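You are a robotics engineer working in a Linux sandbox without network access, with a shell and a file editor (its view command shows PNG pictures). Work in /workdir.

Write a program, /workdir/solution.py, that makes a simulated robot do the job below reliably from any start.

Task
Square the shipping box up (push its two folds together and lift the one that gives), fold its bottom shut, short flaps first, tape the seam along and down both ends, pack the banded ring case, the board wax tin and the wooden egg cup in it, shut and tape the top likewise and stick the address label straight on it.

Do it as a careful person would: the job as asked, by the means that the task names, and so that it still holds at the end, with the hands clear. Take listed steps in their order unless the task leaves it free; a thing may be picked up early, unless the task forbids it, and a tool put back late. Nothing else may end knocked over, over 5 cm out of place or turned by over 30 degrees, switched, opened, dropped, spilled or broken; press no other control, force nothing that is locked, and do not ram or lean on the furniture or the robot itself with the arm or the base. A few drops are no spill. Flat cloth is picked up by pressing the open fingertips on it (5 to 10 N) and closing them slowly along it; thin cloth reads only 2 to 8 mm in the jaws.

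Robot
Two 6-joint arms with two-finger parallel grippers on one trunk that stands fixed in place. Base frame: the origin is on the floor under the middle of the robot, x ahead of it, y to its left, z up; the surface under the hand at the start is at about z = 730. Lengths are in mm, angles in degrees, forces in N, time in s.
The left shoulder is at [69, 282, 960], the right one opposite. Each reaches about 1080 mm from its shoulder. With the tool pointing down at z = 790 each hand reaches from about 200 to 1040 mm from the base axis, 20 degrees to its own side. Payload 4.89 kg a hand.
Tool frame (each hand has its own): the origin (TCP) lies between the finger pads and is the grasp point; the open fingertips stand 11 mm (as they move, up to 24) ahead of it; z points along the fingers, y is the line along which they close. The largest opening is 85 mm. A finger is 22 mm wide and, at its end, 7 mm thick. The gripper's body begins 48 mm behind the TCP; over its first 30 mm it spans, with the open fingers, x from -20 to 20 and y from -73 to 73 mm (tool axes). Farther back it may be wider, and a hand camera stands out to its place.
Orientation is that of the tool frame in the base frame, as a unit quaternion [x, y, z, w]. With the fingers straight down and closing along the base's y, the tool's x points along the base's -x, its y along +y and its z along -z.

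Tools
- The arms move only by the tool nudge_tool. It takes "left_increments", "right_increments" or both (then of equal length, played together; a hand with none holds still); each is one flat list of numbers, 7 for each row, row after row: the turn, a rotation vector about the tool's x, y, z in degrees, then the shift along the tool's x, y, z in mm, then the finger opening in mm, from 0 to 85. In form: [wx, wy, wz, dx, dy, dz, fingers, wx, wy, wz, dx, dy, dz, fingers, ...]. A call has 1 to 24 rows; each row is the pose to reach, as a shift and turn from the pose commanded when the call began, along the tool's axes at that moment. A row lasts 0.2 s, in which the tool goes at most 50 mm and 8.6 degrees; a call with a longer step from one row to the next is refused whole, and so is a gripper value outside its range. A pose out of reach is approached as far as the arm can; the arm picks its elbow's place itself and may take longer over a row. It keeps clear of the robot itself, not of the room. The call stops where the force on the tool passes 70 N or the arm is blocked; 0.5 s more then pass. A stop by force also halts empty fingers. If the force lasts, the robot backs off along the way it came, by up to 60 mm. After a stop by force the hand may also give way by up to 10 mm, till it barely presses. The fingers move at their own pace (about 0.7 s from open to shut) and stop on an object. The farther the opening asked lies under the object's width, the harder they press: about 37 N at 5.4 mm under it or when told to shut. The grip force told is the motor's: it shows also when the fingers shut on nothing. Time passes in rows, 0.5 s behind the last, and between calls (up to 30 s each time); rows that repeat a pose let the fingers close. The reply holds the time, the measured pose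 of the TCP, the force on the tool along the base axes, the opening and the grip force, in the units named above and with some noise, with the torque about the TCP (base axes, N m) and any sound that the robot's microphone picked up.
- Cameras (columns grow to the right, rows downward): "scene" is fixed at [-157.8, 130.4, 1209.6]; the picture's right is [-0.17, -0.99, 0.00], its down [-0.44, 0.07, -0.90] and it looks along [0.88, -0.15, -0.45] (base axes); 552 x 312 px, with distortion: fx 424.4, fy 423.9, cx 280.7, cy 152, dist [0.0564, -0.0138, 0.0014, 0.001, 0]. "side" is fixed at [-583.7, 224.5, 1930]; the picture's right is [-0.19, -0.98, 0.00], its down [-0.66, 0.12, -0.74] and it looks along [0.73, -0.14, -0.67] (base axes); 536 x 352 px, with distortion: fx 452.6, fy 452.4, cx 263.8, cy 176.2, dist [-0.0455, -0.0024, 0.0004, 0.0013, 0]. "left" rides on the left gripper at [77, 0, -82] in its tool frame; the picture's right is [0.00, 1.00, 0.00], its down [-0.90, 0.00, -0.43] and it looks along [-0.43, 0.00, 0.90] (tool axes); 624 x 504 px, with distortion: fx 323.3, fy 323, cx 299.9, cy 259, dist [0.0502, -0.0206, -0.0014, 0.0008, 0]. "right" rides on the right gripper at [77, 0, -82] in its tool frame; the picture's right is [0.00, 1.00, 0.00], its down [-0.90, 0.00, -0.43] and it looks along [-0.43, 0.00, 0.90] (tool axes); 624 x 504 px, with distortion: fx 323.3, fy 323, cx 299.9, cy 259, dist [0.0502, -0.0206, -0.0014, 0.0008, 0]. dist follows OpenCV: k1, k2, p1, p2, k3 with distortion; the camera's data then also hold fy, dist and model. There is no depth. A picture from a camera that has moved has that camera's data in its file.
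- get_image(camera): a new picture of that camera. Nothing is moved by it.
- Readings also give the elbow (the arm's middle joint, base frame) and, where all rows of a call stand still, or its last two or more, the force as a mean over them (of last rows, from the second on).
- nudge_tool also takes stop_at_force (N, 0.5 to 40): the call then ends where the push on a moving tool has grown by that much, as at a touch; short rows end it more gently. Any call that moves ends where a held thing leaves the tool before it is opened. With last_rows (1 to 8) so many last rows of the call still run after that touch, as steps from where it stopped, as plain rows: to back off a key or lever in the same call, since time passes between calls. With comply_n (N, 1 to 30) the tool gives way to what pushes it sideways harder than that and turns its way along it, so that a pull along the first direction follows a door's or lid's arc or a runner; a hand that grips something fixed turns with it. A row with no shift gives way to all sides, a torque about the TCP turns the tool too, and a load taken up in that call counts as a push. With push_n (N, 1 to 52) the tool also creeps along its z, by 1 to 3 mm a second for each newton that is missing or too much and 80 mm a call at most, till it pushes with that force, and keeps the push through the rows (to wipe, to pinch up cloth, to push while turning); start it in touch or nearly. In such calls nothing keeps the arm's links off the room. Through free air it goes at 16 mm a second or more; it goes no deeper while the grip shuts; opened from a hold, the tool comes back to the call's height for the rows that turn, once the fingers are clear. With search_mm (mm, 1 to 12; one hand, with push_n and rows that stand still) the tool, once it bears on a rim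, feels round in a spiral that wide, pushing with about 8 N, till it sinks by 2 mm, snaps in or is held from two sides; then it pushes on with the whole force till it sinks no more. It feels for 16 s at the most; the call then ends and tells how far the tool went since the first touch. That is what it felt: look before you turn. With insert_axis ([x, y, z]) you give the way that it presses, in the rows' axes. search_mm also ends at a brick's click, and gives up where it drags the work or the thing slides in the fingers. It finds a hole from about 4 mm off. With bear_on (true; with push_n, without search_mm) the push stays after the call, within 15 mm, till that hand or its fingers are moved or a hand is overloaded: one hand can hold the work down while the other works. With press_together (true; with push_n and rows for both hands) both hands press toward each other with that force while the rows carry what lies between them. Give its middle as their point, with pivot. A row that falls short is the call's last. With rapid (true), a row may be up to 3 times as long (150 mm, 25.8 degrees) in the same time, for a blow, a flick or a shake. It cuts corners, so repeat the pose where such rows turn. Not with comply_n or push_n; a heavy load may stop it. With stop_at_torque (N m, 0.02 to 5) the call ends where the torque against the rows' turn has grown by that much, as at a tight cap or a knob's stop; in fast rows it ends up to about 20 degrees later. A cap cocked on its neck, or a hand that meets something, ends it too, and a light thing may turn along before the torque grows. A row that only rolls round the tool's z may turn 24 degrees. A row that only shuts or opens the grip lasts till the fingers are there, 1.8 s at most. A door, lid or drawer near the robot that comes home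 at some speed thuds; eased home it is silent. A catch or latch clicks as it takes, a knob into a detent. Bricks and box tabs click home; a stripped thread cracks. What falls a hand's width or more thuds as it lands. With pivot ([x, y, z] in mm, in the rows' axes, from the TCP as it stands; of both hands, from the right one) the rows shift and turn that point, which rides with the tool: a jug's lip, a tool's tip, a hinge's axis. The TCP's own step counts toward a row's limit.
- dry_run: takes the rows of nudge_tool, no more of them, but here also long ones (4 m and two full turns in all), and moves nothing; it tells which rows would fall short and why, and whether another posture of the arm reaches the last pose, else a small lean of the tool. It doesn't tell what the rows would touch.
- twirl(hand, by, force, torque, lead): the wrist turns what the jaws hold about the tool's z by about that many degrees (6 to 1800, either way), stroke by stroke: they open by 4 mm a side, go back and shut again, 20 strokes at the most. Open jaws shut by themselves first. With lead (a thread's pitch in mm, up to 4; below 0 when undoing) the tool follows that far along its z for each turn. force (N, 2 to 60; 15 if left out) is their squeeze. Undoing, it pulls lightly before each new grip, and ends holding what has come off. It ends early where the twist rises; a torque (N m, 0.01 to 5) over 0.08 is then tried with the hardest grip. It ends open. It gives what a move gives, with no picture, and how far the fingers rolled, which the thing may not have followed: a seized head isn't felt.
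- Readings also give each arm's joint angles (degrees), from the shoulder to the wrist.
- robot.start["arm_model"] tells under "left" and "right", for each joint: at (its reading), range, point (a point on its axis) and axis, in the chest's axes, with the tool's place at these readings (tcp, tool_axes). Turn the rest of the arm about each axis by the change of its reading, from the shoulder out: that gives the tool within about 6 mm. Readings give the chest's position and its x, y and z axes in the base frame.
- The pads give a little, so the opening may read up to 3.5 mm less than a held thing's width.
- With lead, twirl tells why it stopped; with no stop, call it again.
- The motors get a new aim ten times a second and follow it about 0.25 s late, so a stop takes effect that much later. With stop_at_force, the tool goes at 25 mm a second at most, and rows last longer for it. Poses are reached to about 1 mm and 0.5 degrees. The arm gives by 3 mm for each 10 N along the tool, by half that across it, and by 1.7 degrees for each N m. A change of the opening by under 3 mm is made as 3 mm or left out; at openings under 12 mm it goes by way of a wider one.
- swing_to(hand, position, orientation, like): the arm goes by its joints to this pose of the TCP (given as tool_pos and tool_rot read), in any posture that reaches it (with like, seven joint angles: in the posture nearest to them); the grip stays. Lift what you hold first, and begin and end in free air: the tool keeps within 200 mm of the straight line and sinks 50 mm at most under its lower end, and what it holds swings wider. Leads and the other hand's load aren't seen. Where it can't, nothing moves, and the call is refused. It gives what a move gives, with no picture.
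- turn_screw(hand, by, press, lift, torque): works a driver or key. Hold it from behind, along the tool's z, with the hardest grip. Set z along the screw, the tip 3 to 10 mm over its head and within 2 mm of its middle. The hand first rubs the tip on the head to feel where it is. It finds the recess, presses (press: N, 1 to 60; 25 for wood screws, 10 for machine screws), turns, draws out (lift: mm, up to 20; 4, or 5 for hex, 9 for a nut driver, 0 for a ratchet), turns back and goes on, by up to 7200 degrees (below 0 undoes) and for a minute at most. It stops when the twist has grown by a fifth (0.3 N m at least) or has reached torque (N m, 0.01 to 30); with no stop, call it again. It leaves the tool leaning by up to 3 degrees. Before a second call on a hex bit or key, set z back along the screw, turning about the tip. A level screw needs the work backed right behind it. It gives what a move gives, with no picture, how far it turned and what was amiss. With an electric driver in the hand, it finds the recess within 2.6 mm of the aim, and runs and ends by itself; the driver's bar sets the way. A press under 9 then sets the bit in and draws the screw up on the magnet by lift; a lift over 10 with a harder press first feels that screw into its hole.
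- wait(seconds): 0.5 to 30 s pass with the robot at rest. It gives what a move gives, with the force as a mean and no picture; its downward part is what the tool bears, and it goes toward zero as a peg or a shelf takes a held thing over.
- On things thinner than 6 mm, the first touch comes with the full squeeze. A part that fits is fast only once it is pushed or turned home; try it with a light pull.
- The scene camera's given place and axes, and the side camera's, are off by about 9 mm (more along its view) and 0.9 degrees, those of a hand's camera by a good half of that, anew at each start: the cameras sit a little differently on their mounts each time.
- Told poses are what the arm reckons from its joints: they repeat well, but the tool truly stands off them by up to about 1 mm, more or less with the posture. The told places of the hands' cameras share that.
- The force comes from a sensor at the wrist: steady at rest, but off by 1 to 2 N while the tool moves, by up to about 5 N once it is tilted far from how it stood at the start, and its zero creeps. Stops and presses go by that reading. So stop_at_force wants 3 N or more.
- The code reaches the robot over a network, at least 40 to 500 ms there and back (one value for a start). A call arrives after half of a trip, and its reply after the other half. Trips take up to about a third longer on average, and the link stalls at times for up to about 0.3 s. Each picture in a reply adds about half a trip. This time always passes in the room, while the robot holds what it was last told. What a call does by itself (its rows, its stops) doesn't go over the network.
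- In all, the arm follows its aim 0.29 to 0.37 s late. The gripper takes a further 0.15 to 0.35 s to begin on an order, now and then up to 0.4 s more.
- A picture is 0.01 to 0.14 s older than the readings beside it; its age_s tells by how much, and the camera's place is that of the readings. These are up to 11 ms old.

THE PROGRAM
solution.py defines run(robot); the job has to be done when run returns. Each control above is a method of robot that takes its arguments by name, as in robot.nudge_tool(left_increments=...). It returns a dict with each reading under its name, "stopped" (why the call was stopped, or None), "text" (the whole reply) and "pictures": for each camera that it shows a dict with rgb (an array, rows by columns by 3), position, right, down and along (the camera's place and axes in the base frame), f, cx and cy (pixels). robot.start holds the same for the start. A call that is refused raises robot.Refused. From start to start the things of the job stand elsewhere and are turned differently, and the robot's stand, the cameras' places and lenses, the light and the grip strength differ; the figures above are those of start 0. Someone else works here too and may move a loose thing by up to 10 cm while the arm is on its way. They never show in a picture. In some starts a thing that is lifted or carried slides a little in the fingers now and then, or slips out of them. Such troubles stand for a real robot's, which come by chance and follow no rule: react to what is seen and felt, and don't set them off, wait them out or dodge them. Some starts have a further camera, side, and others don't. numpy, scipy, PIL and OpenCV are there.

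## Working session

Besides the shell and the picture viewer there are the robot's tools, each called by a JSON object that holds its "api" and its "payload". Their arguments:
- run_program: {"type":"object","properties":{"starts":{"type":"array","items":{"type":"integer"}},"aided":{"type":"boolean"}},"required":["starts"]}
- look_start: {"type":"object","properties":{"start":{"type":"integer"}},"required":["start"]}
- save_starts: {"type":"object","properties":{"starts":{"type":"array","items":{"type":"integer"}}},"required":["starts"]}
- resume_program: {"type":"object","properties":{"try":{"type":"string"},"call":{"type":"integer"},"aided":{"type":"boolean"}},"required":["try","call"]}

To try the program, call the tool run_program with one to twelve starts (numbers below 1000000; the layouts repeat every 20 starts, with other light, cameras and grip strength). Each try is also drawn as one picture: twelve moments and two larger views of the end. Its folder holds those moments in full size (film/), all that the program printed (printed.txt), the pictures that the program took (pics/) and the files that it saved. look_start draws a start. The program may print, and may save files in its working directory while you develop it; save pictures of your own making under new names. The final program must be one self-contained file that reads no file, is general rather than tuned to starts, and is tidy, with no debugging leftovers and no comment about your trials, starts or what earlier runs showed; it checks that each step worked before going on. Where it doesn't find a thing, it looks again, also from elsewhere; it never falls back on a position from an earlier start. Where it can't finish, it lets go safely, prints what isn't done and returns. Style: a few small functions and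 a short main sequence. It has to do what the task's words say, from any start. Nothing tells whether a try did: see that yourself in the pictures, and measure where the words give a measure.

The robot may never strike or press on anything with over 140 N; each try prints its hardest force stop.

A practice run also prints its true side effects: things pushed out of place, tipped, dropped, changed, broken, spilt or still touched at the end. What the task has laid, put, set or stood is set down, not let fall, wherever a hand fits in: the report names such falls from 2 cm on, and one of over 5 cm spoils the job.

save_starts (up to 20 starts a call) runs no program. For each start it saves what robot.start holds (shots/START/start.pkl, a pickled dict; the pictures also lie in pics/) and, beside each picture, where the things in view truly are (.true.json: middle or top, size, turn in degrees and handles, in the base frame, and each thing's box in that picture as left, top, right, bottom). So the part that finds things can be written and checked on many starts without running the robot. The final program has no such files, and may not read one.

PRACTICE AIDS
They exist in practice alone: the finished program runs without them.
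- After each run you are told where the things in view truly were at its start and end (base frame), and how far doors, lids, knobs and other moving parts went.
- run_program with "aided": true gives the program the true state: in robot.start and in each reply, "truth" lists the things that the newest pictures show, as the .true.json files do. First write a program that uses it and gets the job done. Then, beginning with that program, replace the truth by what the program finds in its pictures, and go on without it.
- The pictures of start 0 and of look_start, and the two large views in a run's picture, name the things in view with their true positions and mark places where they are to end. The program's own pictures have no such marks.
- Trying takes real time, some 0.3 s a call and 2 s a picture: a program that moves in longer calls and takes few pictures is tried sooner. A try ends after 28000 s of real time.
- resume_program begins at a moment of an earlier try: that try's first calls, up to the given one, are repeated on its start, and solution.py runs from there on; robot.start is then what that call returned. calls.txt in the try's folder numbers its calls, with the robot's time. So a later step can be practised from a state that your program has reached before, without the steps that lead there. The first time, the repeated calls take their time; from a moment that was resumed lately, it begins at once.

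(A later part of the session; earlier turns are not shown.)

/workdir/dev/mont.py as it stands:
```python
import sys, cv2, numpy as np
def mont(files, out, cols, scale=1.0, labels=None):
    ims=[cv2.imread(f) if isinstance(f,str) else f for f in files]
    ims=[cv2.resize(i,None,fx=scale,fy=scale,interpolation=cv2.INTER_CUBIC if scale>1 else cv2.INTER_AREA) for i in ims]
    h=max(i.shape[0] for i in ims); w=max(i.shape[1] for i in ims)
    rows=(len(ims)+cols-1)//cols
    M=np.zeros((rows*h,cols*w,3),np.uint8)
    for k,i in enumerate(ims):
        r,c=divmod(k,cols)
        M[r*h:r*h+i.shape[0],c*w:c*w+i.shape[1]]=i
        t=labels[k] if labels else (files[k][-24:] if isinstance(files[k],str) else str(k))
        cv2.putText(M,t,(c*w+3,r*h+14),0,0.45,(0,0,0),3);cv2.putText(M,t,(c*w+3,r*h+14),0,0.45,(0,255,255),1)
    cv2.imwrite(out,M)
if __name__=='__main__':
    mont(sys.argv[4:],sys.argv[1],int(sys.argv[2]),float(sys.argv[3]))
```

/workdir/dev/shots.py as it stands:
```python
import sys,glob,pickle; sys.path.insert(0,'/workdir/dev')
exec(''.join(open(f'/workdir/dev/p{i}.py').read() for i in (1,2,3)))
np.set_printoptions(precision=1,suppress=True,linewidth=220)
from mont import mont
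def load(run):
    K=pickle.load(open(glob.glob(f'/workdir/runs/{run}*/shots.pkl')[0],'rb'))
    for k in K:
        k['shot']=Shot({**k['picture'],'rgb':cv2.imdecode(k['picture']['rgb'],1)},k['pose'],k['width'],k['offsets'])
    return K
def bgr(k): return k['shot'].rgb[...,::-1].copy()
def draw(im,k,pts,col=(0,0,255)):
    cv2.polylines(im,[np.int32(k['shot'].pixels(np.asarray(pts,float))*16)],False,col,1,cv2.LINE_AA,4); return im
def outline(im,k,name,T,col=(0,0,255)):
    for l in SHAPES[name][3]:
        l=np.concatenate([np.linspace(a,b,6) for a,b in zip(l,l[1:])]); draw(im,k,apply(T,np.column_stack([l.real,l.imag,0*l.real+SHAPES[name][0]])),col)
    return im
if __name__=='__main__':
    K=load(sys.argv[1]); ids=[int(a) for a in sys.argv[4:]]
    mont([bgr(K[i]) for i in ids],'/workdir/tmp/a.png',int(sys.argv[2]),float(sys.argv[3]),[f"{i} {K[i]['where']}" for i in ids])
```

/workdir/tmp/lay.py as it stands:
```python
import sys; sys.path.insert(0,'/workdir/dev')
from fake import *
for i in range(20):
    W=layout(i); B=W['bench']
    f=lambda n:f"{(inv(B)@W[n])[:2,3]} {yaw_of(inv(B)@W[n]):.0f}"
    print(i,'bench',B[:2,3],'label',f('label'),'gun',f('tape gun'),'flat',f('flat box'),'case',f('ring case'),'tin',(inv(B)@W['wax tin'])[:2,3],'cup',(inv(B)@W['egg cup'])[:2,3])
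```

```bash
cd /workdir && cat dev/wrap.py && cat dev/build.py && cat dev/sum.py && cat tmp/x1.py && cat dev/f.sh && ls runs | tail -20
```

```text
# ================================================================ development wrapper
import sys, pickle, base64, traceback
np.set_printoptions(precision=1, suppress=True, linewidth=200)
class _Spy:
    def __init__(s, r): s.r, s.start, s.Refused, s.n, s.t, s.truth, s.pics = r, r.start, r.Refused, BASECALL, 0, {}, 0
    def __getattr__(s, name):
        def call(**kw):
            s.n += 1
            rep = getattr(s.r, name)(**kw); s.t = rep.get('t', s.t)
            if 'truth' in rep:
                T = rep['truth']; new = {t['name']: t for t in (T['things'] if isinstance(T, dict) else T)}
                for k in ('banded ring case', 'board wax tin', 'wooden egg cup', 'red tape gun', 'address label', 'label feeder', 'wrapping paper roll'):
                    if k in new and k in s.truth and (np.linalg.norm(np.subtract(new[k]['centre'], s.truth[k]['centre'])) > 8 or abs(new[k]['tilt'] - s.truth[k]['tilt']) > 10):
                        log('  TRUE', k, s.truth[k]['centre'], '->', new[k]['centre'], new[k]['yaw'], 'tilt', new[k]['tilt'])
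                s.truth.update(new)
            f = [np.linalg.norm(rep.get(h + '_wrist_force', 0)) for h in HANDS]
            snd = rep.get('sound') or rep.get('sounds')
            if rep.get('stopped') or max(f) > 33 or snd:
                log(_where(), 'STOP' if rep.get('stopped') else 'force', str(rep.get('stopped'))[:70], np.array(f), snd or '')
            return rep
        return call
def _where():
    f, out = sys._getframe(2), []
    while f:
        if f.f_code.co_name not in ('call', 'play', 'move', 'run', '_run', '<lambda>', '_match', '<module>', 'wrapped', '<listcomp>', '<genexpr>') and f.f_globals is globals(): out.append(f'{f.f_code.co_name}:{f.f_lineno}')
        f = f.f_back
    return '<'.join(out[:2])
_LOG = open('log.txt', 'w')
def log(*a):
    print(f'[{SPY.n} {SPY.t:.0f}s]', *a, file=_LOG, flush=True)
_m0 = match
def _match(name, shots, guess, reach, skew=0):
    T, s = _m0(name, shots, guess, reach, skew)
    log('match', name, f'{s:.2f}', T[:3, 3], f'{yaw_of(T):.1f}', 'off', (inv(guess) @ T)[:2, 3], f'{yaw_of(inv(guess) @ T):.1f}')
    return T, s
match = _match
def _trace(name, result=False):
    f = globals()[name]
    def wrapped(bot, *a, **k):
        log('>', name, *[x for x in a if np.isscalar(x)])
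        r = f(bot, *a, **k)
        if result: log('<', name, r)
        return r
    globals()[name] = wrapped
for _n in TRACE: _trace(_n.rstrip('!'), _n.endswith('!'))
_s0 = Bot.shot
def _shot(bot, hand):
    s = _s0(bot, hand)
    KEEP.append(dict(n=SPY.n, where=_where(), hand=hand, pose=bot.pose(hand), width=bot.width(hand), offsets=bot.offsets[hand], alloffsets=bot.offsets, places=dict(bot.places),
                     picture={**bot.reply['pictures'][hand], 'rgb': cv2.imencode('.png', s.rgb)[1]}, truth=dict(SPY.truth)))
    if SPY.truth and 'shipping box' in SPY.truth:
        b = SPY.truth['shipping box']
        log('  pic', len(KEEP) - 1, 'T', b['centre'], b['yaw'], b['tilt'], ' '.join(f"{''.join(w[0] for w in n.split()[2:])}={v['now']:.0f}" for n, v in sorted(SPY.truth.items()) if 'now' in v and abs(v['now']) > 0.5))
    else: log('  pic', len(KEEP) - 1)
    return s
Bot.shot = _shot
_f0 = Arms.feel
def _feel(bot, hand):
    F = _f0(bot, hand); log('  feel', hand, F, _where().split('<')[0]); return F
Arms.feel = _feel
def tell(bot, tag, B=np.eye(4), cam='scene'):
    bot.reply = bot.robot.wait(seconds=0.5)
    s = f"{tag} " + ' '.join(f"{h[0].upper()}{np.array(bot.reply[h + '_wrist_force']) @ B[:3, :3]}@{(inv(B) @ bot.pose(h))[:3, 3]}" for h in HANDS)
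    if cam:
        bot.robot.get_image(camera=cam); b = SPY.truth.get('shipping box', {})
        s += f" T {b.get('centre')} {b.get('yaw')} {b.get('tilt')} " + ' '.join(f"{''.join(w[0] for w in n.split()[2:])}={v['now']:.0f}" for n, v in sorted(SPY.truth.items()) if 'now' in v and abs(v['now']) > 0.5)
    log(s)
_h0 = holds
def holds(bot, hand, width):
    r = _h0(bot, hand, width)
    if not r: log('  NOT HELD', hand, width, bot.width(hand), bot.opening[hand], _where())
    return r
KEEP = []
_run = run
def run(robot):
    global SPY
    SPY = _Spy(robot)
    init = Bot.__init__
    def new(bot, r):
        init(bot, r)
        if STATE: bot.__dict__.update(pickle.loads(base64.b64decode(STATE)))
    Bot.__init__ = new
    def mark(k, name, f):
        def step(bot):
            print(k, SPY.n, base64.b64encode(pickle.dumps({a: v for a, v in bot.__dict__.items() if a not in ('robot', 'reply')})).decode(), file=open('states.txt', 'a'), flush=True)
            log('=====', k, name)
            try: f(bot)
            except Exception as e:
                log('FAILED', repr(e), ' '.join(f'{x.name}:{x.lineno}' for x in traceback.extract_tb(e.__traceback__))); raise
        return name, step
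    STEPS[:] = [mark(k, *s) for k, s in enumerate(STEPS)][FIRST:LAST]
    try: _run(SPY)
    finally:
        pickle.dump(KEEP, open('shots.pkl', 'wb')); print(f'calls {SPY.n}, {SPY.t:.0f} s')
"""build.py [plain] | [last N] [from RUN STEP] [extra FILE]"""
import sys,glob,re
a=sys.argv[1:]; src=''.join(open(f'/workdir/dev/p{i}.py').read()+'\n'*(i<3 and not open(f'/workdir/dev/p{i}.py').read().endswith('\n\n\n')) for i in (1,2,3))
if 'plain' not in a:
    first,state,call=0,'',0; last=int(a[a.index('last')+1])+1 if 'last' in a else None
    if 'from' in a:
        run,first=a[a.index('from')+1],int(a[a.index('from')+2]); d=glob.glob(f'/workdir/runs/{run}*')[0]
        for l in open(glob.glob(d+'/**/states.txt',recursive=True)[0]):
            k,n,s=l.split()
            if int(k)==first: state,call=s,int(n)
        print('resume',d.split('/')[-1],call)
    if 'at' in a:
        import pickle,base64
        d=glob.glob(f"/workdir/runs/{a[a.index('at')+1]}*")[0]; K=pickle.load(open(d+'/shots.pkl','rb')); k=K[int(a[a.index('at')+2])]
        call=k['n']; state=base64.b64encode(pickle.dumps(dict(places=k['places'],offsets=k['alloffsets'] if 'alloffsets' in k else {x['hand']:x['offsets'] for x in K}))).decode(); print('resume',d.split('/')[-1],call)
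    if 'extra' in a: src+='\n'+open(a[a.index('extra')+1]).read()
    names=[n for n in open('/workdir/dev/trace.txt').read().split() if re.search(rf'^def {n.rstrip("!")}\(',src,re.M)]
    src+=f'\nFIRST,LAST,BASECALL,STATE,TRACE={first},{last},{call},{state!r},{names}\n'+open('/workdir/dev/wrap.py').read()
compile(src,'solution.py','exec'); open('/workdir/solution.py','w').write(src)
"""Unusual events in the logs of a run."""
import sys,glob,re
for d in sorted(glob.glob(f'/workdir/runs/{sys.argv[1]}*')):
    print('---',d.split('/')[-1]); last=''
    for l in open(d+'/log.txt'):
        l=l.rstrip(); show=False
        if m:=re.search(r'match ([a-z ]+) (-?[\d.]+) \[[^\]]*\] \S+ off \[([^\]]*)\] (\S+)',l):
            off=max(abs(float(x)) for x in m[3].split())
            if m[1] not in('lying box','bench') and int(l[1:].split()[0])>34 and ((float(m[2])<.52 and not(m[1]=='label' and float(m[2])<.25)) or (off>8 and m[1]!='flat box' and float(m[2])>.25)): show=True
        if re.search(r'NOT HELD|FAILED|False|force \w*None|None \[',l) and 'gun_is_at' not in l: show=True
        if 'STOP' in l and not re.search(r'overfold|fold_long|put:|held thing',l): show=True
        if show: print('  ',re.sub(r'stopped in |the force on the tool|<step:\d+','',l)[:170])
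def rel(bot, tag):
    g = SPY.truth['red tape gun']; G = bot.pose('right') @ inv(GUN_GRIP)
    log(tag, 'in gun frame', apply(inv(G), g['centre']), 'tilt', g['tilt'], 'exp', round(np.degrees(np.arccos(G[2, 2]))), 'down', -G[2, :3].round(1), 'w', bot.width('right'), bot.reply['right_finger_force'], 'F', np.array(bot.reply['right_wrist_force']) @ G[:3, :3], 'M', (np.array(bot.reply['right_ft_torque']) @ G[:3, :3] * 100).round())
def exp(bot):
    box = bot.places['open box'] @ turn('z', 180)
    roller = Roller(bot, box)
    bot.rest('left')
    for k in range(3):
        take_gun(bot); rel(bot, 'taken')
        A, B = raised('right', bot.aim['right'], 990), raised('right', roller.pose(-170, 90, -20, -90), 990)
        rows = bot.rows({'right': [A, B, roller.pose(-170, 90, -20, -90), roller.pose(-160, -12, -25, -90)]}, 25, 8)
        for i in range(0, len(rows), 5):
            bot.move(right=[r['right'] for r in rows[i:i + 5]], step=26, swing=8.3); rel(bot, i)
            if not holds(bot, 'right', GUN_WIDTH): return
        return_gun(bot)
STEPS[:] = [('x', exp)] * 4
OMP_NUM_THREADS=1 python /workdir/dev/fake.py "$@" 2>&1 | grep -v "^The box\|^[0-9]* t=" | cut -c1-200
047_start7
048_start7
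049_start7
050_start7
051_start7
052_start0
052_start10
052_start15
052_start18
052_start2
052_start8
053_start1
053_start10
053_start11
053_start15
053_start16
053_start18
053_start2
053_start8
054_start8
```

```bash
cd /workdir && cat dev/fake.py && cat dev/cases.py && cat tmp/v.py; nproc
```

```text
import sys,inspect,collections; sys.path.insert(0,'/workdir/dev')
from lay import things,roll
exec(''.join(open(f'/workdir/dev/p{i}.py').read() for i in (1,2,3)))
np.set_printoptions(precision=0,suppress=True,linewidth=220)
GUN={8:(979,-175,55),18:(886,-242,58),11:(944,-281,55),13:(911,-252,52),12:(925,-213,51),10:(1088,-213,56),16:(1050,-246,55),4:(970,-322,50),7:(1014,-206,56)}
def layout(i):
    if i>=100:
        W=layout(i%100); D=shift(*np.array({1:(488,-275),2:(559,-345),3:(700,-204),4:(630,-133)}[i//100])-W['bench'][:2,3]); return {k:D@T for k,T in W.items()}
    d=things(i); W={}; W['bench']=place(*roll(i),-45)@shift(309,-544)
    for n,m in {'flat box':'shipping box','ring case':'banded ring case','wax tin':'board wax tin','egg cup':'wooden egg cup','label':'address label','tape gun':'red tape gun'}.items():
        if m in d: T=place(*d[m]['centre'][:2],730,d[m]['yaw'])
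        elif n=='tape gun' and i in GUN: T=place(*GUN[i][:2],730,GUN[i][2])
        else: T=W['bench']@{'tape gun':place(280,235,0,100),'ring case':place(260,60,0,30),'wax tin':place(-300,80,0),'egg cup':place(-350,150,0),'label':place(-280,330,0,90)}[n]
        W[n]=T@shift(65) if n=='flat box' else T@turn('z',90) if n=='label' and m in d else place(*T[:3,3],yaw_of(W['bench'])) if n in('wax tin','egg cup') else T
    return W
def chain(h,T):
    q=joints(h,T); A=shift(60,-420,960)@turn('z',q[0])@turn('y',q[1]); B=A@shift(z=425)@turn('y',q[2]); C=B@shift(0,0,392); D=C@shift(0,134,0)
    P=np.array([apply(A,(0,160,0)),apply(B,(0,160,0)),apply(B,(0,-20,0)),apply(C,(0,-20,0)),D[:3,3]])*([1,-1,1] if h=='left' else 1)
    P=np.vstack([P,apply(T,[(0,0,-242),(0,0,-125)])])
    return np.vstack([np.linspace(a,b,n) for a,b,n in zip(P,P[1:],(10,4,10,4,3,4))])
TRUE=dict(BLOCKS,bench=[(-240,240,390,600,60),(-240,240,415,600,130),(-240,240,450,600,200),(-240,240,485,600,265),(-355,-263,498,590,250)])
def caps(h,T):
    q=joints(h,T); A=shift(60,-420,960)@turn('z',q[0])@turn('y',q[1]); B=A@shift(z=425)@turn('y',q[2]); C=B@shift(0,0,392)
    m=np.array([1,-1,1] if h=='left' else [1,1,1]); f=lambda M,p:apply(M,p)*m
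    L=[(f(A,(0,138,0)),f(A,(0,138,400)),46,16),(f(B,(0,27,0)),f(B,(0,165,0)),73,6),(f(B,(0,7,10)),f(B,(0,7,390)),40,16),(f(C,(0,-20,0)),f(C,(0,127,0)),45,6),
      (f(C,(0,134,0)),apply(T,(0,0,-242)),42,5),(apply(T,(0,0,-262)),apply(T,(0,0,-130)),40,6),(apply(T,(0,0,-130)),apply(T,(0,0,-50)),42,4),(apply(T,(77,-20,-90)),apply(T,(77,20,-90)),22,2)]
    return np.vstack([np.linspace(a,b,n) for a,b,r,n in L]),np.concatenate([[r]*n for a,b,r,n in L])
def armgap(L,R):
    (A,a),(B,b)=caps('left',L),caps('right',R); return (np.linalg.norm(A[:,None]-B,axis=-1)-a[:,None]-b).min()
class Fake:
    class Refused(Exception): pass
    def __init__(s,W):
        s.T={'left':tool((675,328,1057),0,180,85),'right':tool((624,-205,992),0,180,85)}; s.g={'left':85,'right':85}; s.W=W; s.start=s.rep(); s.log={}; s.t=0; s.n=0; s.bot=None
    def rep(s,stop=None):
        r={'stopped':stop,'pictures':{}}
        for h in HANDS: r.update({h+'_tool_pos':s.T[h][:3,3],h+'_tool_rot':Rotation.from_matrix(s.T[h][:3,:3]).as_quat(),h+'_gripper_width':max(s.g[h],23 if 'take_gun' in s.where() and s.g[h]==0 else 0)+(2.5 if s.g[h] in(46,52,42,72) else 0),h+'_wrist_force':[0,0,0]})
        return r
    def where(s): return [f.function for f in inspect.stack(0) if f.function not in ('rep','where','nudge_tool','play','move','run','<module>','<lambda>','one','note')]
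    def wait(s,seconds): s.t+=1.2; s.n+=1; return s.rep()
    def note(s,w,k,v,extra=''):
        key=(w,k)
        if key not in s.log or v<s.log[key][0]: s.log[key]=(v,extra)
    def nudge_tool(s,stop_at_force=None,**kw):
        R={k[:-11]:np.reshape(v,(-1,7)) for k,v in kw.items()}; base=dict(s.T); n=len(next(iter(R.values()))); s.t+=n*.2+.9; s.n+=1
        w=s.where(); tag='/'.join(x for x in w[:3][::-1])
        for i in range(n):
            for h,r in R.items():
                T=base[h]@mount(np.r_[r[i,3:6],r[i,:3]]); d,a=apart(T,s.T[h]); assert d<50 and a<8.6,(d,a,w)
                jump=np.abs(joints(h,T)-joints(h,s.T[h])).max(); s.note(tag,'jump'+h[0],-jump)
                s.T[h]=T; s.g[h]=r[i,6]; s.note(tag,'ik'+h[0],margin(h,T),joints(h,T))
                H=hull(T,s.g[h]); C=chain(h,T); s.note(tag,'tab'+h[0],min(H[:,2].min()+5,C[:,2].min()-45)-730)
                for nme,P in (s.bot.places if s.bot and 'label' in s.bot.places else s.W).items():
                    if nme in BLOCKS and nme not in('flat box','open box'): s.note(tag,nme+h[0],min(gap(H,P,TRUE[nme]),gap(C,P,TRUE[nme])-45))
                s.note(tag,'trunk'+h[0],gap(C[14:],np.eye(4),[(-300,190,-600,600,800)])-45)
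            s.note(tag,'arms',armgap(s.T['left'],s.T['right']))
            if stop_at_force and ((w[0]=='overfold' and i==n-3) or (w[0]=='fold_long_flaps' and i==n//2)): return s.rep('force')
        return s.rep()
calibrate=lambda s:None
Bot.shot=lambda s,h:None
holds=lambda *a:True
_taped=taped
class FS:
    glare=9
    def colours(s,F,xs,ys): return np.dstack([np.abs(ys)[:,None]+0*xs<20]+[0*xs+0*ys[:,None]]*2)*1.,None
Bot.shot=lambda s,h:FS()
def match(name,shots,guess,reach,skew=0):
    if name=='label' and reach==20: return guess,0
    if name in WORLD and (name=='flat box' or name not in FAKE.bot.places): return WORLD[name],.8
    return guess,.8-(0.01*abs(guess[2,3]-795) if name=='lying box' else 0)
_init=Bot.__init__
def init(s,r): _init(s,r); r.bot=s
Bot.__init__=init
cnt=[0]
def feel(s,h):
    w=s.robot.where()[1]; cnt[0]+=1; s.robot.wait(.5)
    if w=='carry': return s.pose(h)[:3,2]*-20*(np.linalg.norm(s.pose('left')[:3,3]-s.pose('right')[:3,3])<270)
    if w=='hold_shut': return np.array([0,0,20.*(s.pose('left')[2,3]-BOXZ[0]<75)])
    return np.zeros(3)
Arms.feel=feel
BOXZ=[0]; _fl=fold_long_flaps
def fold_long_flaps_(bot,box): BOXZ[0]=box[2,3]; _fl(bot,box)
fold_long_flaps=fold_long_flaps_
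def land(s,force,*p): s.roll(force,p); s.bot.robot.t+=5; return inv(s.box)@s.pose(*p)
Roller.land=land
_tg=take_gun
def take_gun(b):
    EV.append(f"gun{margin('right',b.places['tape gun']@GUN_GRIP):.0f}"); _tg(b)
_d,_t,_p=drag_flat,turn_flat,park
def drag_flat(b,f,g): _d(b,f,g); WORLD['flat box']=place(*g[:3,3],yaw_of(f)); EV.append('drag')
def turn_flat(b,f,a):
    mv=b.move; first=[]
    def m(**k):
        mv(**k); first.append(np.degrees(np.arctan2(*(b.aim['right']-b.aim['left'])[1::-1,3])))
    b.move=m; _t(b,f,a); del b.move; WORLD['flat box']=f@turn('z',first[-1]-first[1]); EV.append(f'turn{first[-1]-first[1]:.0f}')
def park(b,n):
    g=best_grip(b,n,False); _p(b,n); EV.append(f"{n[-3:]}:{g[1][0]}{g[0]:.0f}/{g[4]}>{(inv(b.places['bench'])@b.places[n])[:2,3]}")
def one(i,W=None):
    global WORLD,FAKE,EV
    WORLD=W or layout(i); FAKE=Fake(dict(WORLD)); EV=[]; run(FAKE)
    print(i,f't={FAKE.t:.0f} calls={FAKE.n}',*EV); return FAKE.log
if __name__=='__main__':
    from multiprocessing import Pool
    ids=[int(a) for a in sys.argv[1:]] or range(20)
    with Pool(2) as p: logs=p.map(one,ids,1)
    bad=collections.defaultdict(list)
    for i,L in zip(ids,logs):
        for (w,k),(v,e) in L.items():
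            lim={'ik':0,'ju':-25,'ta':3,'ar':15,'tr':20}.get(k[:2],6) if not k.startswith('tape') else 6
            if v<lim and not(k[:4] in('tape','labe') and any(x in w for x in('_gun','peel'))) and not(k[:3] in('rin','wax','egg') and any(x in w for x in('pick','put'))): bad[w,k].append((v,i,e))
    for (w,k),v in bad.items():
        m=min(v,key=lambda x:x[0]); print(f'{w:50s}{k:11s} n={len(v)} worst {m[0]:.0f} @{m[1]} {m[2]}',[x[1] for x in v][:8])
"""Collects the logged matches of runs: (run, name, shots, pose, old score)."""
import re,os
from shots import *
def cases(runs):
    out=[]
    for run in runs:
        for d in sorted(glob.glob(f'/workdir/runs/{run}*')):
            if not os.path.exists(d+'/shots.pkl'): continue
            K=load(d.split('/')[-1]+'/../'+d.split('/')[-1]+'/.') if False else pickle.load(open(d+'/shots.pkl','rb'))
            for k in K: k['shot']=Shot({**k['picture'],'rgb':cv2.imdecode(k['picture']['rgb'],1)},k['pose'],k['width'],k['offsets'])
            pic=-1; step=None
            for l in open(d+'/log.txt'):
                if m:=re.search(r'  pic (\d+)',l): pic=int(m[1])
                if m:=re.search(r'===== (\d)',l): step=int(m[1])
                if m:=re.search(r'match ([a-z ]+) (-?[\d.]+) \[([^\]]*)\] (\S+)',l):
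                    p=np.array(m[3].split(),float); k=K[pic]
                    T=place(*p,float(m[4]))
                    if m[1]=='hub': T=k['pose']@inv(GUN_GRIP)@shift(35,8.5)
                    if m[1]=='tape gun' and 'gun_sits' in k['where']: continue
                    shots=[x['shot'] for x in K[:8]] if k['where'].startswith('survey') else [k['shot']]
                    out.append(dict(run=d.split('/')[-1],pic=pic,name=m[1],shots=shots,T=T,old=float(m[2]),k=k,skew=0 if 'box' not in m[1] or step<2 else -2.6 if step<4 else 2.6,step=step))
    return out
import sys; sys.path.insert(0,'/workdir/dev')
from shots import *
ims=[];lab=[]
for a in sys.argv[3:]:
    r,i=a.split(':'); K=load(r); k=K[int(i)]; ims.append(bgr(k)); lab.append(f"{r[4:]} {i} {k['where'][:22]}")
mont(ims,'/workdir/tmp/a.png',int(sys.argv[1]),float(sys.argv[2]),lab)
2
```

```bash
cd /workdir && ls runs/053_start8 && cat runs/053_start8/printed.txt | head -30; tail -30 runs/053_start8/log.txt | cut -c1-200; echo; tail -32 runs/053_start15/log.txt | cut -c1-200; cat runs/054_start8/log.txt | cut -c1-200 | head -70
```

```text
calls.txt
film
film.png
log.txt
pics
printed.txt
shots.pkl
solution.py
states.txt
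Stopped: a hand fell short of its pose. Not done: shut and tape its bottom, turn it upright, pack the goods, shut and tape its top, stick the label on.
calls 174, 432 s
[119 293s] ===== 3 shut and tape its bottom
[119 293s] > fold_short_flaps
[129 321s] fold_long_flaps:890<seal:1046 STOP stopped in row 8 (right hand): the force on the tool changed by as muc [1.  1.1] 
[138 342s]   feel left [-0.1  0.7  0.3] hold_shut:873
[140 349s]   feel left [-0.7 -0.4 18.4] hold_shut:875
[144 356s]   pic 14 T [574.0, -103.0, 841.0] -32.0 90 bbf=90 btf=1 bw=93 fbf=90 ftf=2 lbf=90 lw=87 rbf=90 rw=87
[144 356s] match shut box 0.55 [613.8 -48.7 841.5] 148.0 off [-6.3  1.7] 0.0
[144 356s] > take_gun
[147 361s]   pic 15 T [574.0, -103.0, 841.0] -32.0 90 bbf=90 btf=1 bw=93 fbf=90 ftf=2 lbf=90 lw=87 rbf=90 rw=87
[147 361s] match tape gun 0.77 [ 976.4 -172.9  730. ] 54.0 off [ 4.6 28.6] -46.7
[150 373s] > gun_is_at
[151 373s]   pic 16 T [574.0, -103.0, 841.0] -32.0 90 bbf=90 btf=1 bw=93 fbf=90 ftf=2 lbf=90 lw=87 rbf=90 rw=87
[151 373s] match hub 0.77 [ 992.  -142.2  730. ] 54.0 off [-1. -3.] -0.0
[151 373s] < gun_is_at True
[154 380s]   TRUE red tape gun [980.0, -175.0, 759.0] -> [979.0, -174.0, 859.0] 54.0 tilt 1
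[155 383s]   TRUE red tape gun [979.0, -174.0, 859.0] -> [979.0, -175.0, 990.0] 54.0 tilt 1
[156 388s] fly:241<fetch_gun:989 STOP stopped in row 21 (right hand): the held thing left the tool; the comm [7.3 3.4] 
[158 392s]   NOT HELD right 25 0.0 0 fetch_gun:990<lay_tape:1001
[158 392s] > return_gun
[158 392s]   NOT HELD right 25 0.0 0 return_gun:945<fetch_gun:993
[158 392s] > take_gun
[161 398s]   pic 17 T [574.0, -103.0, 841.0] -32.0 90 bbf=90 btf=1 bw=93 fbf=90 ftf=1 lbf=90 lw=87 rbf=90 rw=87
[161 398s] match tape gun 0.65 [ 937.7 -104.5  730. ] 101.0 off [32.6 71.6] 47.0
[164 409s]   TRUE red tape gun [979.0, -175.0, 990.0] -> [959.0, -59.0, 759.0] -179.0 tilt 0
[164 409s] > gun_is_at
[165 409s]   pic 18 T [574.0, -103.0, 841.0] -32.0 90 bbf=90 btf=1 bw=93 fbf=90 ftf=1 lbf=90 lw=87 rbf=90 rw=87
[165 409s] match hub 0.81 [922.9 -72.8 730. ] 101.0 off [-1.  0.] 0.0
[165 409s] < gun_is_at True
[166 412s] FAILED Trouble('a hand fell short of its pose') step:1230 seal:1052 lay_tape:1001 fetch_gun:988 wrapped:1184 take_gun:930 move:231
[167 413s] let_go:1109 STOP stopped in row 3 (left hand): the force on the tool changed by as much [7.  4.2] 

[161 428s] match open box 0.53 [ 543.7 -185.   841.5] -32.5 off [0.6 3.6] 0.5
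[161 428s] ===== 3 shut and tape its bottom
[161 428s] > fold_short_flaps
[171 460s] fold_long_flaps:890<seal:1046 STOP stopped in row 8 (right hand): the force on the tool changed by as muc [1.  2.1] 
[180 482s]   feel left [-1.  -0.3 -0.4] hold_shut:873
[182 489s]   feel left [ 0.4 -0.5 17.7] hold_shut:875
[186 497s]   pic 17 T [505.0, -248.0, 841.0] -29.0 90 bbf=90 btf=1 bw=93 fbf=90 ftf=1 lbf=90 lw=87 rbf=90 rw=87
[186 497s] match shut box 0.50 [ 542.1 -191.9  841.5] 150.8 off [-2.3  6.7] 3.3
[186 497s] > take_gun
[189 501s]   pic 18 T [505.0, -248.0, 841.0] -29.0 90 bbf=90 btf=1 bw=93 fbf=90 ftf=1 lbf=90 lw=87 rbf=90 rw=87
[189 501s] match tape gun 0.73 [ 850.8 -350.3  730. ] 65.8 off [ 0.6 -1.4] 0.3
[192 513s] > gun_is_at
[193 513s]   pic 19 T [505.0, -248.0, 841.0] -29.0 90 bbf=90 btf=1 bw=93 fbf=90 ftf=1 lbf=90 lw=87 rbf=90 rw=87
[193 513s] match hub 0.75 [ 857.8 -313.9  730. ] 65.8 off [1. 0.] 0.0
[193 513s] < gun_is_at True
[196 521s]   TRUE red tape gun [853.0, -353.0, 760.0] -> [853.0, -352.0, 859.0] 66.0 tilt 1
[197 523s]   TRUE red tape gun [853.0, -352.0, 859.0] -> [853.0, -353.0, 989.0] 66.0 tilt 1
[198 527s] fly:241<fetch_gun:989 STOP stopped in row 14 (right hand): the held thing left the tool; the comm [6.9 4.9] 
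[200 533s]   NOT HELD right 25 0.0 0 fetch_gun:990<lay_tape:1001
[200 533s] > return_gun
[200 533s]   NOT HELD right 25 0.0 0 return_gun:945<fetch_gun:993
[200 533s] > take_gun
[203 538s]   pic 20 T [505.0, -248.0, 841.0] -29.0 90 bbf=90 btf=1 bw=93 fbf=90 ftf=1 lbf=90 lw=87 rbf=90 rw=87
[203 538s] match tape gun 0.22 [ 870.8 -309.3  730. ] 71.7 off [45.6 -1.4] 5.9
[206 542s]   pic 21 T [505.0, -248.0, 841.0] -29.0 90 bbf=90 btf=1 bw=93 fbf=90 ftf=1 lbf=90 lw=87 rbf=90 rw=87
[206 542s] match tape gun 0.23 [ 878.8 -308.5  730. ] 82.5 off [49.6 -8.4] 16.7
[209 546s]   pic 22 T [505.0, -248.0, 841.0] -29.0 90 bbf=90 btf=1 bw=93 fbf=90 ftf=1 lbf=90 lw=87 rbf=90 rw=87
[209 546s] match tape gun 0.22 [ 902.2 -313.5  730. ] 92.6 off [ 75.6 -38.4] 26.8
[212 552s]   pic 23 T [505.0, -248.0, 841.0] -29.0 90 bbf=90 btf=1 bw=93 fbf=90 ftf=1 lbf=90 lw=87 rbf=90 rw=87
[212 552s] match tape gun 0.13 [ 529.9 -314.7  730. ] 56.0 off [-170.4   57.6] -9.8
[214 556s] FAILED Trouble('a hand fell short of its pose') step:1230 seal:1052 lay_tape:1001 fetch_gun:988 wrapped:1184 take_gun:924 find:463 locate:453 look_down:438 look:434 fly:241 move:231
[215 557s] let_go:1109 STOP stopped in row 3 (left hand): the force on the tool changed by as much [6.7 2.1] 
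[119 0s] ===== 3 x
[119 0s] > take_gun
[122 297s]   pic 0 T [574.0, -100.0, 841.0] -33.0 90 bbf=1 btf=1 bw=90 lw=90 rw=90
[122 297s] match tape gun 0.77 [ 976.2 -172.   730. ] 53.6 off [ 5.6 28.6] -47.0
[125 310s] > gun_is_at
[126 310s]   pic 1 T [574.0, -100.0, 841.0] -33.0 90 bbf=1 btf=1 bw=90 lw=90 rw=90
[126 310s] match hub 0.78 [ 991.4 -142.1  730. ] 53.6 off [-2. -3.] -0.0
[126 310s] < gun_is_at True
[129 318s]   TRUE red tape gun [978.0, -174.0, 760.0] -> [978.0, -173.0, 859.0] 54.0 tilt 1
[129 318s] taken in gun frame [ 0.1 -2.5 29.9] tilt 1 exp 0 down [ 0. -0. -1.] w 22.7 27.4 F [ 1.9 -2.4 -4. ] M [20. 54. 33.]
[130 320s]   TRUE red tape gun [978.0, -173.0, 859.0] -> [978.0, -173.0, 967.0] 54.0 tilt 1
[130 320s] 0 in gun frame [ 0.2 -2.1 29.7] tilt 1 exp 0 down [ 0. -0. -1.] w 22.7 27.9 F [ 2.5 -2.8 -4.3] M [21. 58. 35.]
[131 322s]   TRUE red tape gun [978.0, -173.0, 967.0] -> [940.0, -165.0, 998.0] 76.0 tilt 21
[131 322s] 5 in gun frame [ 0.1 -1.8 29.2] tilt 21 exp 21 down [ 0.1  0.3 -0.9] w 22.7 27.5 F [ 1.2 -2.1 -4.6] M [28. 28. 54.]
[132 324s]   TRUE red tape gun [940.0, -165.0, 998.0] -> [897.0, -169.0, 1007.0] 100.0 tilt 45
[132 324s] 10 in gun frame [-0.1 -1.3 29.4] tilt 45 exp 46 down [ 0.3  0.6 -0.7] w 22.7 26.6 F [ 0.8 -0.  -5.7] M [ 22. -17.  48.]
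[133 326s]   TRUE red tape gun [897.0, -169.0, 1007.0] -> [863.0, -178.0, 1018.0] 122.0 tilt 66
[133 326s] 15 in gun frame [ 0.5 -1.9 29.6] tilt 66 exp 67 down [ 0.6  0.7 -0.4] w 22.7 27.1 F [ 0.9  2.4 -4.7] M [  3. -43.  22.]
[134 328s]   TRUE red tape gun [863.0, -178.0, 1018.0] -> [841.0, -187.0, 1033.0] 141.0 tilt 82
[134 328s] 20 in gun frame [ 0.8 -1.4 30.2] tilt 82 exp 83 down [ 0.8  0.5 -0.1] w 22.7 27.6 F [ 1.7  3.8 -3.6] M [-18. -53. -15.]
[135 330s]   TRUE red tape gun [841.0, -187.0, 1033.0] -> [831.0, -187.0, 1025.0] 149.0 tilt 89
[135 330s] 25 in gun frame [ 0.5 -2.1 29.7] tilt 89 exp 90 down [0.9 0.4 0. ] w 22.7 27.4 F [ 3.   3.9 -1.7] M [-25. -33. -30.]
[136 331s]   TRUE red tape gun [831.0, -187.0, 1025.0] -> [831.0, -188.0, 937.0] 149.0 tilt 89
[136 331s] 30 in gun frame [-0.1 -0.9 30.1] tilt 89 exp 90 down [ 0.9  0.4 -0. ] w 22.7 28.1 F [ 2.1  4.3 -2. ] M [-26. -44. -31.]
[136 331s] > return_gun
[138 338s]   TRUE red tape gun [830.0, -188.0, 936.0] -> [978.0, -173.0, 923.0] 54.0 tilt 1
[139 339s]   TRUE red tape gun [978.0, -173.0, 923.0] -> [978.0, -173.0, 880.0] 54.0 tilt 1
[140 339s]   pic 2 T [574.0, -100.0, 841.0] -33.0 90 bbf=1 btf=1 bw=90 lw=90 rw=90
[140 339s] match hub 0.79 [ 991.7 -140.3  850.1] 53.4 off [ 0. -2.] -0.0
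[141 342s]   TRUE red tape gun [977.0, -174.0, 879.0] -> [976.0, -172.0, 809.0] 54.0 tilt 1
[142 345s]   TRUE red tape gun [976.0, -172.0, 809.0] -> [976.0, -172.0, 760.0] 54.0 tilt 1
[144 349s] > take_gun
[147 353s]   pic 3 T [574.0, -100.0, 841.0] -33.0 90 bbf=1 btf=1 bw=90 lw=90 rw=90
[147 353s] match tape gun 0.77 [ 974.5 -170.   730. ] 52.9 off [0.6 2.6] -0.7
[149 357s] > gun_is_at
[150 357s]   pic 4 T [574.0, -100.0, 841.0] -33.0 90 bbf=1 btf=1 bw=90 lw=90 rw=90
[150 357s] match hub 0.77 [ 989.8 -139.   730. ] 52.9 off [-1. -2.] 0.0
[150 357s] < gun_is_at True
[153 364s]   TRUE red tape gun [978.0, -172.0, 759.0] -> [977.0, -171.0, 859.0] 53.0 tilt 1
[153 364s] taken in gun frame [ 0.7 -2.3 29.5] tilt 1 exp 0 down [ 0.  0. -1.] w 22.7 27.8 F [ 2.1 -2.6 -3.8] M [18. 59. 31.]
[154 366s]   TRUE red tape gun [977.0, -171.0, 859.0] -> [977.0, -171.0, 967.0] 53.0 tilt 1
[154 366s] 0 in gun frame [ 0.9 -2.5 29.2] tilt 1 exp 0 down [ 0.  0. -1.] w 22.7 27.4 F [ 1.6 -2.6 -3.9] M [20. 52. 32.]
[155 368s]   TRUE red tape gun [977.0, -171.0, 967.0] -> [940.0, -164.0, 999.0] 75.0 tilt 21
[155 368s] 5 in gun frame [ 0.2 -3.2 29.4] tilt 21 exp 21 down [ 0.1  0.4 -0.9] w 22.7 27.8 F [ 1.3 -2.1 -4.5] M [31. 29. 56.]
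[156 370s]   TRUE red tape gun [940.0, -164.0, 999.0] -> [897.0, -167.0, 1007.0] 100.0 tilt 45
[156 370s] 10 in gun frame [ 0.1 -2.1 28.3] tilt 45 exp 46 down [ 0.3  0.6 -0.7] w 22.7 27.9 F [ 0.3 -0.1 -5. ] M [ 24. -16.  49.]
[157 372s]   TRUE red tape gun [897.0, -167.0, 1007.0] -> [864.0, -178.0, 1018.0] 122.0 tilt 66
[157 372s] 15 in gun frame [-0.2 -2.  29.1] tilt 66 exp 67 down [ 0.6  0.7 -0.4] w 22.7 27.5 F [-0.   2.7 -5.1] M [  0. -54.  21.]
[158 374s]   TRUE red tape gun [864.0, -178.0, 1018.0] -> [841.0, -186.0, 1034.0] 140.0 tilt 82
[158 374s] 20 in gun frame [ 0.4 -2.2 29.2] tilt 82 exp 83 down [ 0.8  0.5 -0.1] w 22.7 27.3 F [ 0.8  4.6 -3.3] M [-25. -56. -18.]
[159 376s]   TRUE red tape gun [841.0, -186.0, 1034.0] -> [831.0, -188.0, 1024.0] 149.0 tilt 89
[159 376s] 25 in gun frame [ 1.  -1.6 29.7] tilt 89 exp 90 down [ 0.9  0.4 -0. ] w 22.7 27.6 F [ 1.9  4.  -1.6] M [-25. -41. -28.]
[160 378s]   TRUE red tape gun [831.0, -188.0, 1024.0] -> [831.0, -188.0, 937.0] 149.0 tilt 89
[160 378s] 30 in gun frame [ 0.3 -2.  29.3] tilt 89 exp 90 down [ 0.9  0.4 -0. ] w 22.7 27.2 F [ 2.   4.3 -2.1] M [-27. -42. -30.]
[160 378s] > return_gun
[162 385s]   TRUE red tape gun [831.0, -188.0, 937.0] -> [977.0, -171.0, 923.0] 53.0 tilt 1
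[163 386s]   TRUE red tape gun [977.0, -171.0, 923.0] -> [977.0, -171.0, 879.0] 53.0 tilt 2
[164 386s]   pic 5 T [574.0, -100.0, 841.0] -33.0 90 bbf=1 btf=1 bw=90 lw=90 rw=90
[164 386s] match hub 0.79 [ 991.4 -137.   849.8] 52.7 off [ 1. -2.] 0.0
[165 389s]   TRUE red tape gun [977.0, -171.0, 879.0] -> [974.0, -170.0, 809.0] 53.0 tilt 2
[166 392s]   TRUE red tape gun [974.0, -170.0, 809.0] -> [975.0, -170.0, 760.0] 53.0 tilt 2
[168 396s] > take_gun
[171 400s]   pic 6 T [574.0, -100.0, 841.0] -33.0 90 bbf=1 btf=1 bw=90 lw=90 rw=90
[171 400s] match tape gun 0.76 [ 973.4 -167.2  730. ] 52.2 off [1.6 2.6] -0.7
[173 404s] > gun_is_at
[174 404s]   pic 7 T [574.0, -100.0, 841.0] -33.0 90 bbf=1 btf=1 bw=90 lw=90 rw=90
[174 404s] match hub 0.78 [ 989.7 -135.6  730. ] 52.2 off [-0. -2.] 0.0
[174 404s] < gun_is_at True
[177 412s]   TRUE red tape gun [974.0, -168.0, 759.0] -> [975.0, -168.0, 859.0] 52.0 tilt 1
[177 412s] taken in gun frame [ 0.2 -2.4 29. ] tilt 1 exp 0 down [ 0. -0. -1.] w 22.3 27.2 F [ 2.6 -3.  -4.1] M [24. 59. 39.]
```

```bash
cd /workdir && python tmp/v.py 3 0.8 053_start8:15 053_start8:16 053_start8:17 053_start15:18 053_start15:20 053_start15:22
```

```text
(no output)
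```

View /workdir/tmp/a.png

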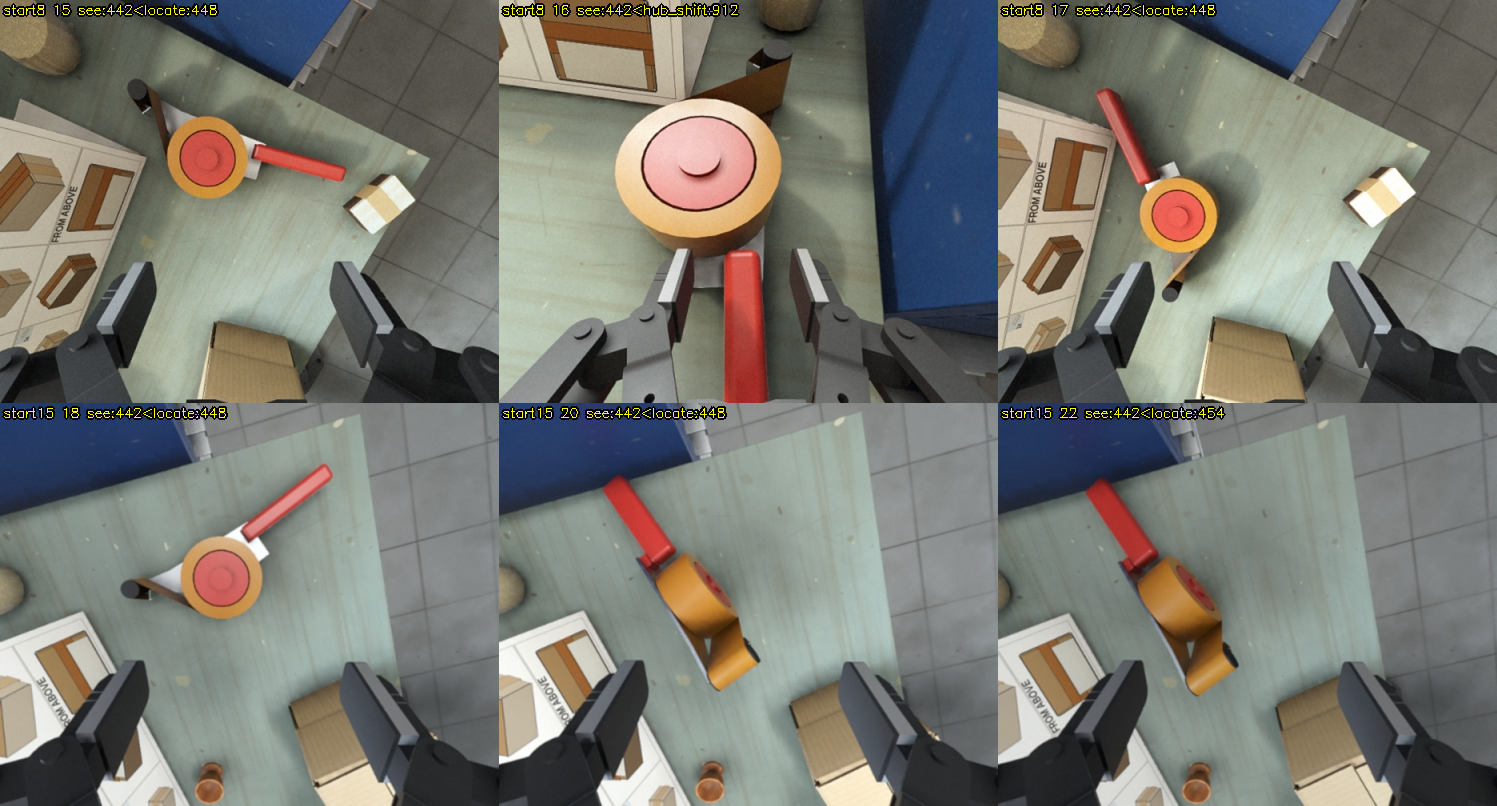

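```bash
cd /workdir && cat dev/trace.txt && cat tmp/g3.py | head -60; ls -t tmp | head; cat dev/shots.py; cat dev/lay.py | head -30
```

```text
park pick put! inside! drag_flat turn_flat raise_fold! overfold! tip_over line_up fold_short_flaps take_gun gun_is_at! return_gun taped! peel_label
import sys; sys.path.insert(0,'/workdir/dev')
from shots import *
K=load('049')
for name,ids,V in [('open box',[(4,-1),(11,1),(12,1),(15,1),(18,1)],[(h,[oblong(-a,a,-b,b)]) for h in (110,112) for a,b in((97,67),(98.5,68.5),(99.5,69.5))]),
                   ('shut box',[(5,-1),(21,1),(10,-1)],[(47,[oblong(-a,a,-b,b)]+e) for a,b in((95,68),(97,68.5),(98.5,68.5)) for e in ([],[np.array([-93, 93 + 0j])])])]:
  for h,L in V:
    s=f'{name} {h} {L[0][2]} {len(L)}'
    for i,sk in ids:
        SHAPES[name]=(h,10,'brown',[l-sin(2.7*sk)*l.imag for l in L])
        T,sc=match(name,[K[i]['shot']],place(648,-83,841.5 if sk<0 else 777,-31),30); s+=f' | {sc:.2f} {T[:2,3]} {yaw_of(T):.1f}'
    print(s)
# tape colour contrast
def strip(k,F,xs):
    c,cl=k['shot'].colours(F,xs,np.arange(-58,59,2.)); o=c[...,0]-c[...,2]; y=np.abs(np.arange(-58,59,2.))
    return np.round(o[y<12].mean(0)-o[y>40].mean(0),2)
B=place(649.5,-85.5,841.5,151)
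np.set_printoptions(precision=2)
print(strip(K[10],B@shift(z=47),np.arange(-90,91,15.)))
print(strip(K[8],B@shift(z=47),np.arange(-90,91,15.)))
print(strip(K[9],B@shift(z=47),np.arange(-90,91,15.)))
print(strip(K[8],B@shift(-98.5)@turn('y',-90),np.arange(40,-41,-8.)))
print(strip(K[9],B@shift(98.5)@turn('y',-90),np.arange(40,-41,-8.)))
a.png
g1.py
e3.py
x1.py
t2.py
e2.py
e1.py
v.py
t1.py
lay.py
import sys,glob,pickle; sys.path.insert(0,'/workdir/dev')
exec(''.join(open(f'/workdir/dev/p{i}.py').read() for i in (1,2,3)))
np.set_printoptions(precision=1,suppress=True,linewidth=220)
from mont import mont
def load(run):
    K=pickle.load(open(glob.glob(f'/workdir/runs/{run}*/shots.pkl')[0],'rb'))
    for k in K:
        k['shot']=Shot({**k['picture'],'rgb':cv2.imdecode(k['picture']['rgb'],1)},k['pose'],k['width'],k['offsets'])
    return K
def bgr(k): return k['shot'].rgb[...,::-1].copy()
def draw(im,k,pts,col=(0,0,255)):
    cv2.polylines(im,[np.int32(k['shot'].pixels(np.asarray(pts,float))*16)],False,col,1,cv2.LINE_AA,4); return im
def outline(im,k,name,T,col=(0,0,255)):
    for l in SHAPES[name][3]:
        l=np.concatenate([np.linspace(a,b,6) for a,b in zip(l,l[1:])]); draw(im,k,apply(T,np.column_stack([l.real,l.imag,0*l.real+SHAPES[name][0]])),col)
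    return im
if __name__=='__main__':
    K=load(sys.argv[1]); ids=[int(a) for a in sys.argv[4:]]
    mont([bgr(K[i]) for i in ids],'/workdir/tmp/a.png',int(sys.argv[2]),float(sys.argv[3]),[f"{i} {K[i]['where']}" for i in ids])
import sys; sys.path.insert(0,'/workdir/dev')
from cam import *
import glob
np.set_printoptions(precision=0,suppress=True)
E1=np.array([.7071,-.7071,0]);E2=np.array([.7071,.7071,0])
def things(i):
    d={}
    for f in glob.glob(f'/workdir/shots/{i}/pics/*.true.json'):
        for t in json.load(open(f))['things']: d[t['name']]=t
    return d
def roll(i):
    d=things(i)
    return np.array(d['wrapping paper roll']['centre'][:2]+[730.]) if 'wrapping paper roll' in d else np.array([796,399,730.])
if __name__=='__main__':
    out=[]
    for i in range(20):
        d=things(i); o=roll(i)
        s=f'{i} roll {o[:2]} '
        for n in ('shipping box','banded ring case','board wax tin','wooden egg cup','label feeder','red tape gun','packing leaflet'):
            if n in d:
                p=np.array(d[n]['centre'])-o
                if n=='shipping box': a=np.radians(d[n]['yaw']); p=p+65*np.array([np.cos(a),np.sin(a),0])
                s+=f" {n.split()[-1]} {p@E1:.0f},{p@E2:.0f},{d[n]['yaw']+45:.0f}"
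        print(s)
    for i in (1,2,4,12,13,18):
        c=loadpic(f'/workdir/shots/{i}/pics/000_{"scene" if i!=18 else "right"}.png')
        out.append(grid(ortho(c,roll(i),E1,E2,(-150,850),(-600,150),0.62),(-150,850),(-600,150),0.62,100))
    cv2.imwrite('/workdir/tmp/a.png',np.vstack([np.hstack(out[:3]),np.hstack(out[3:])]))
```

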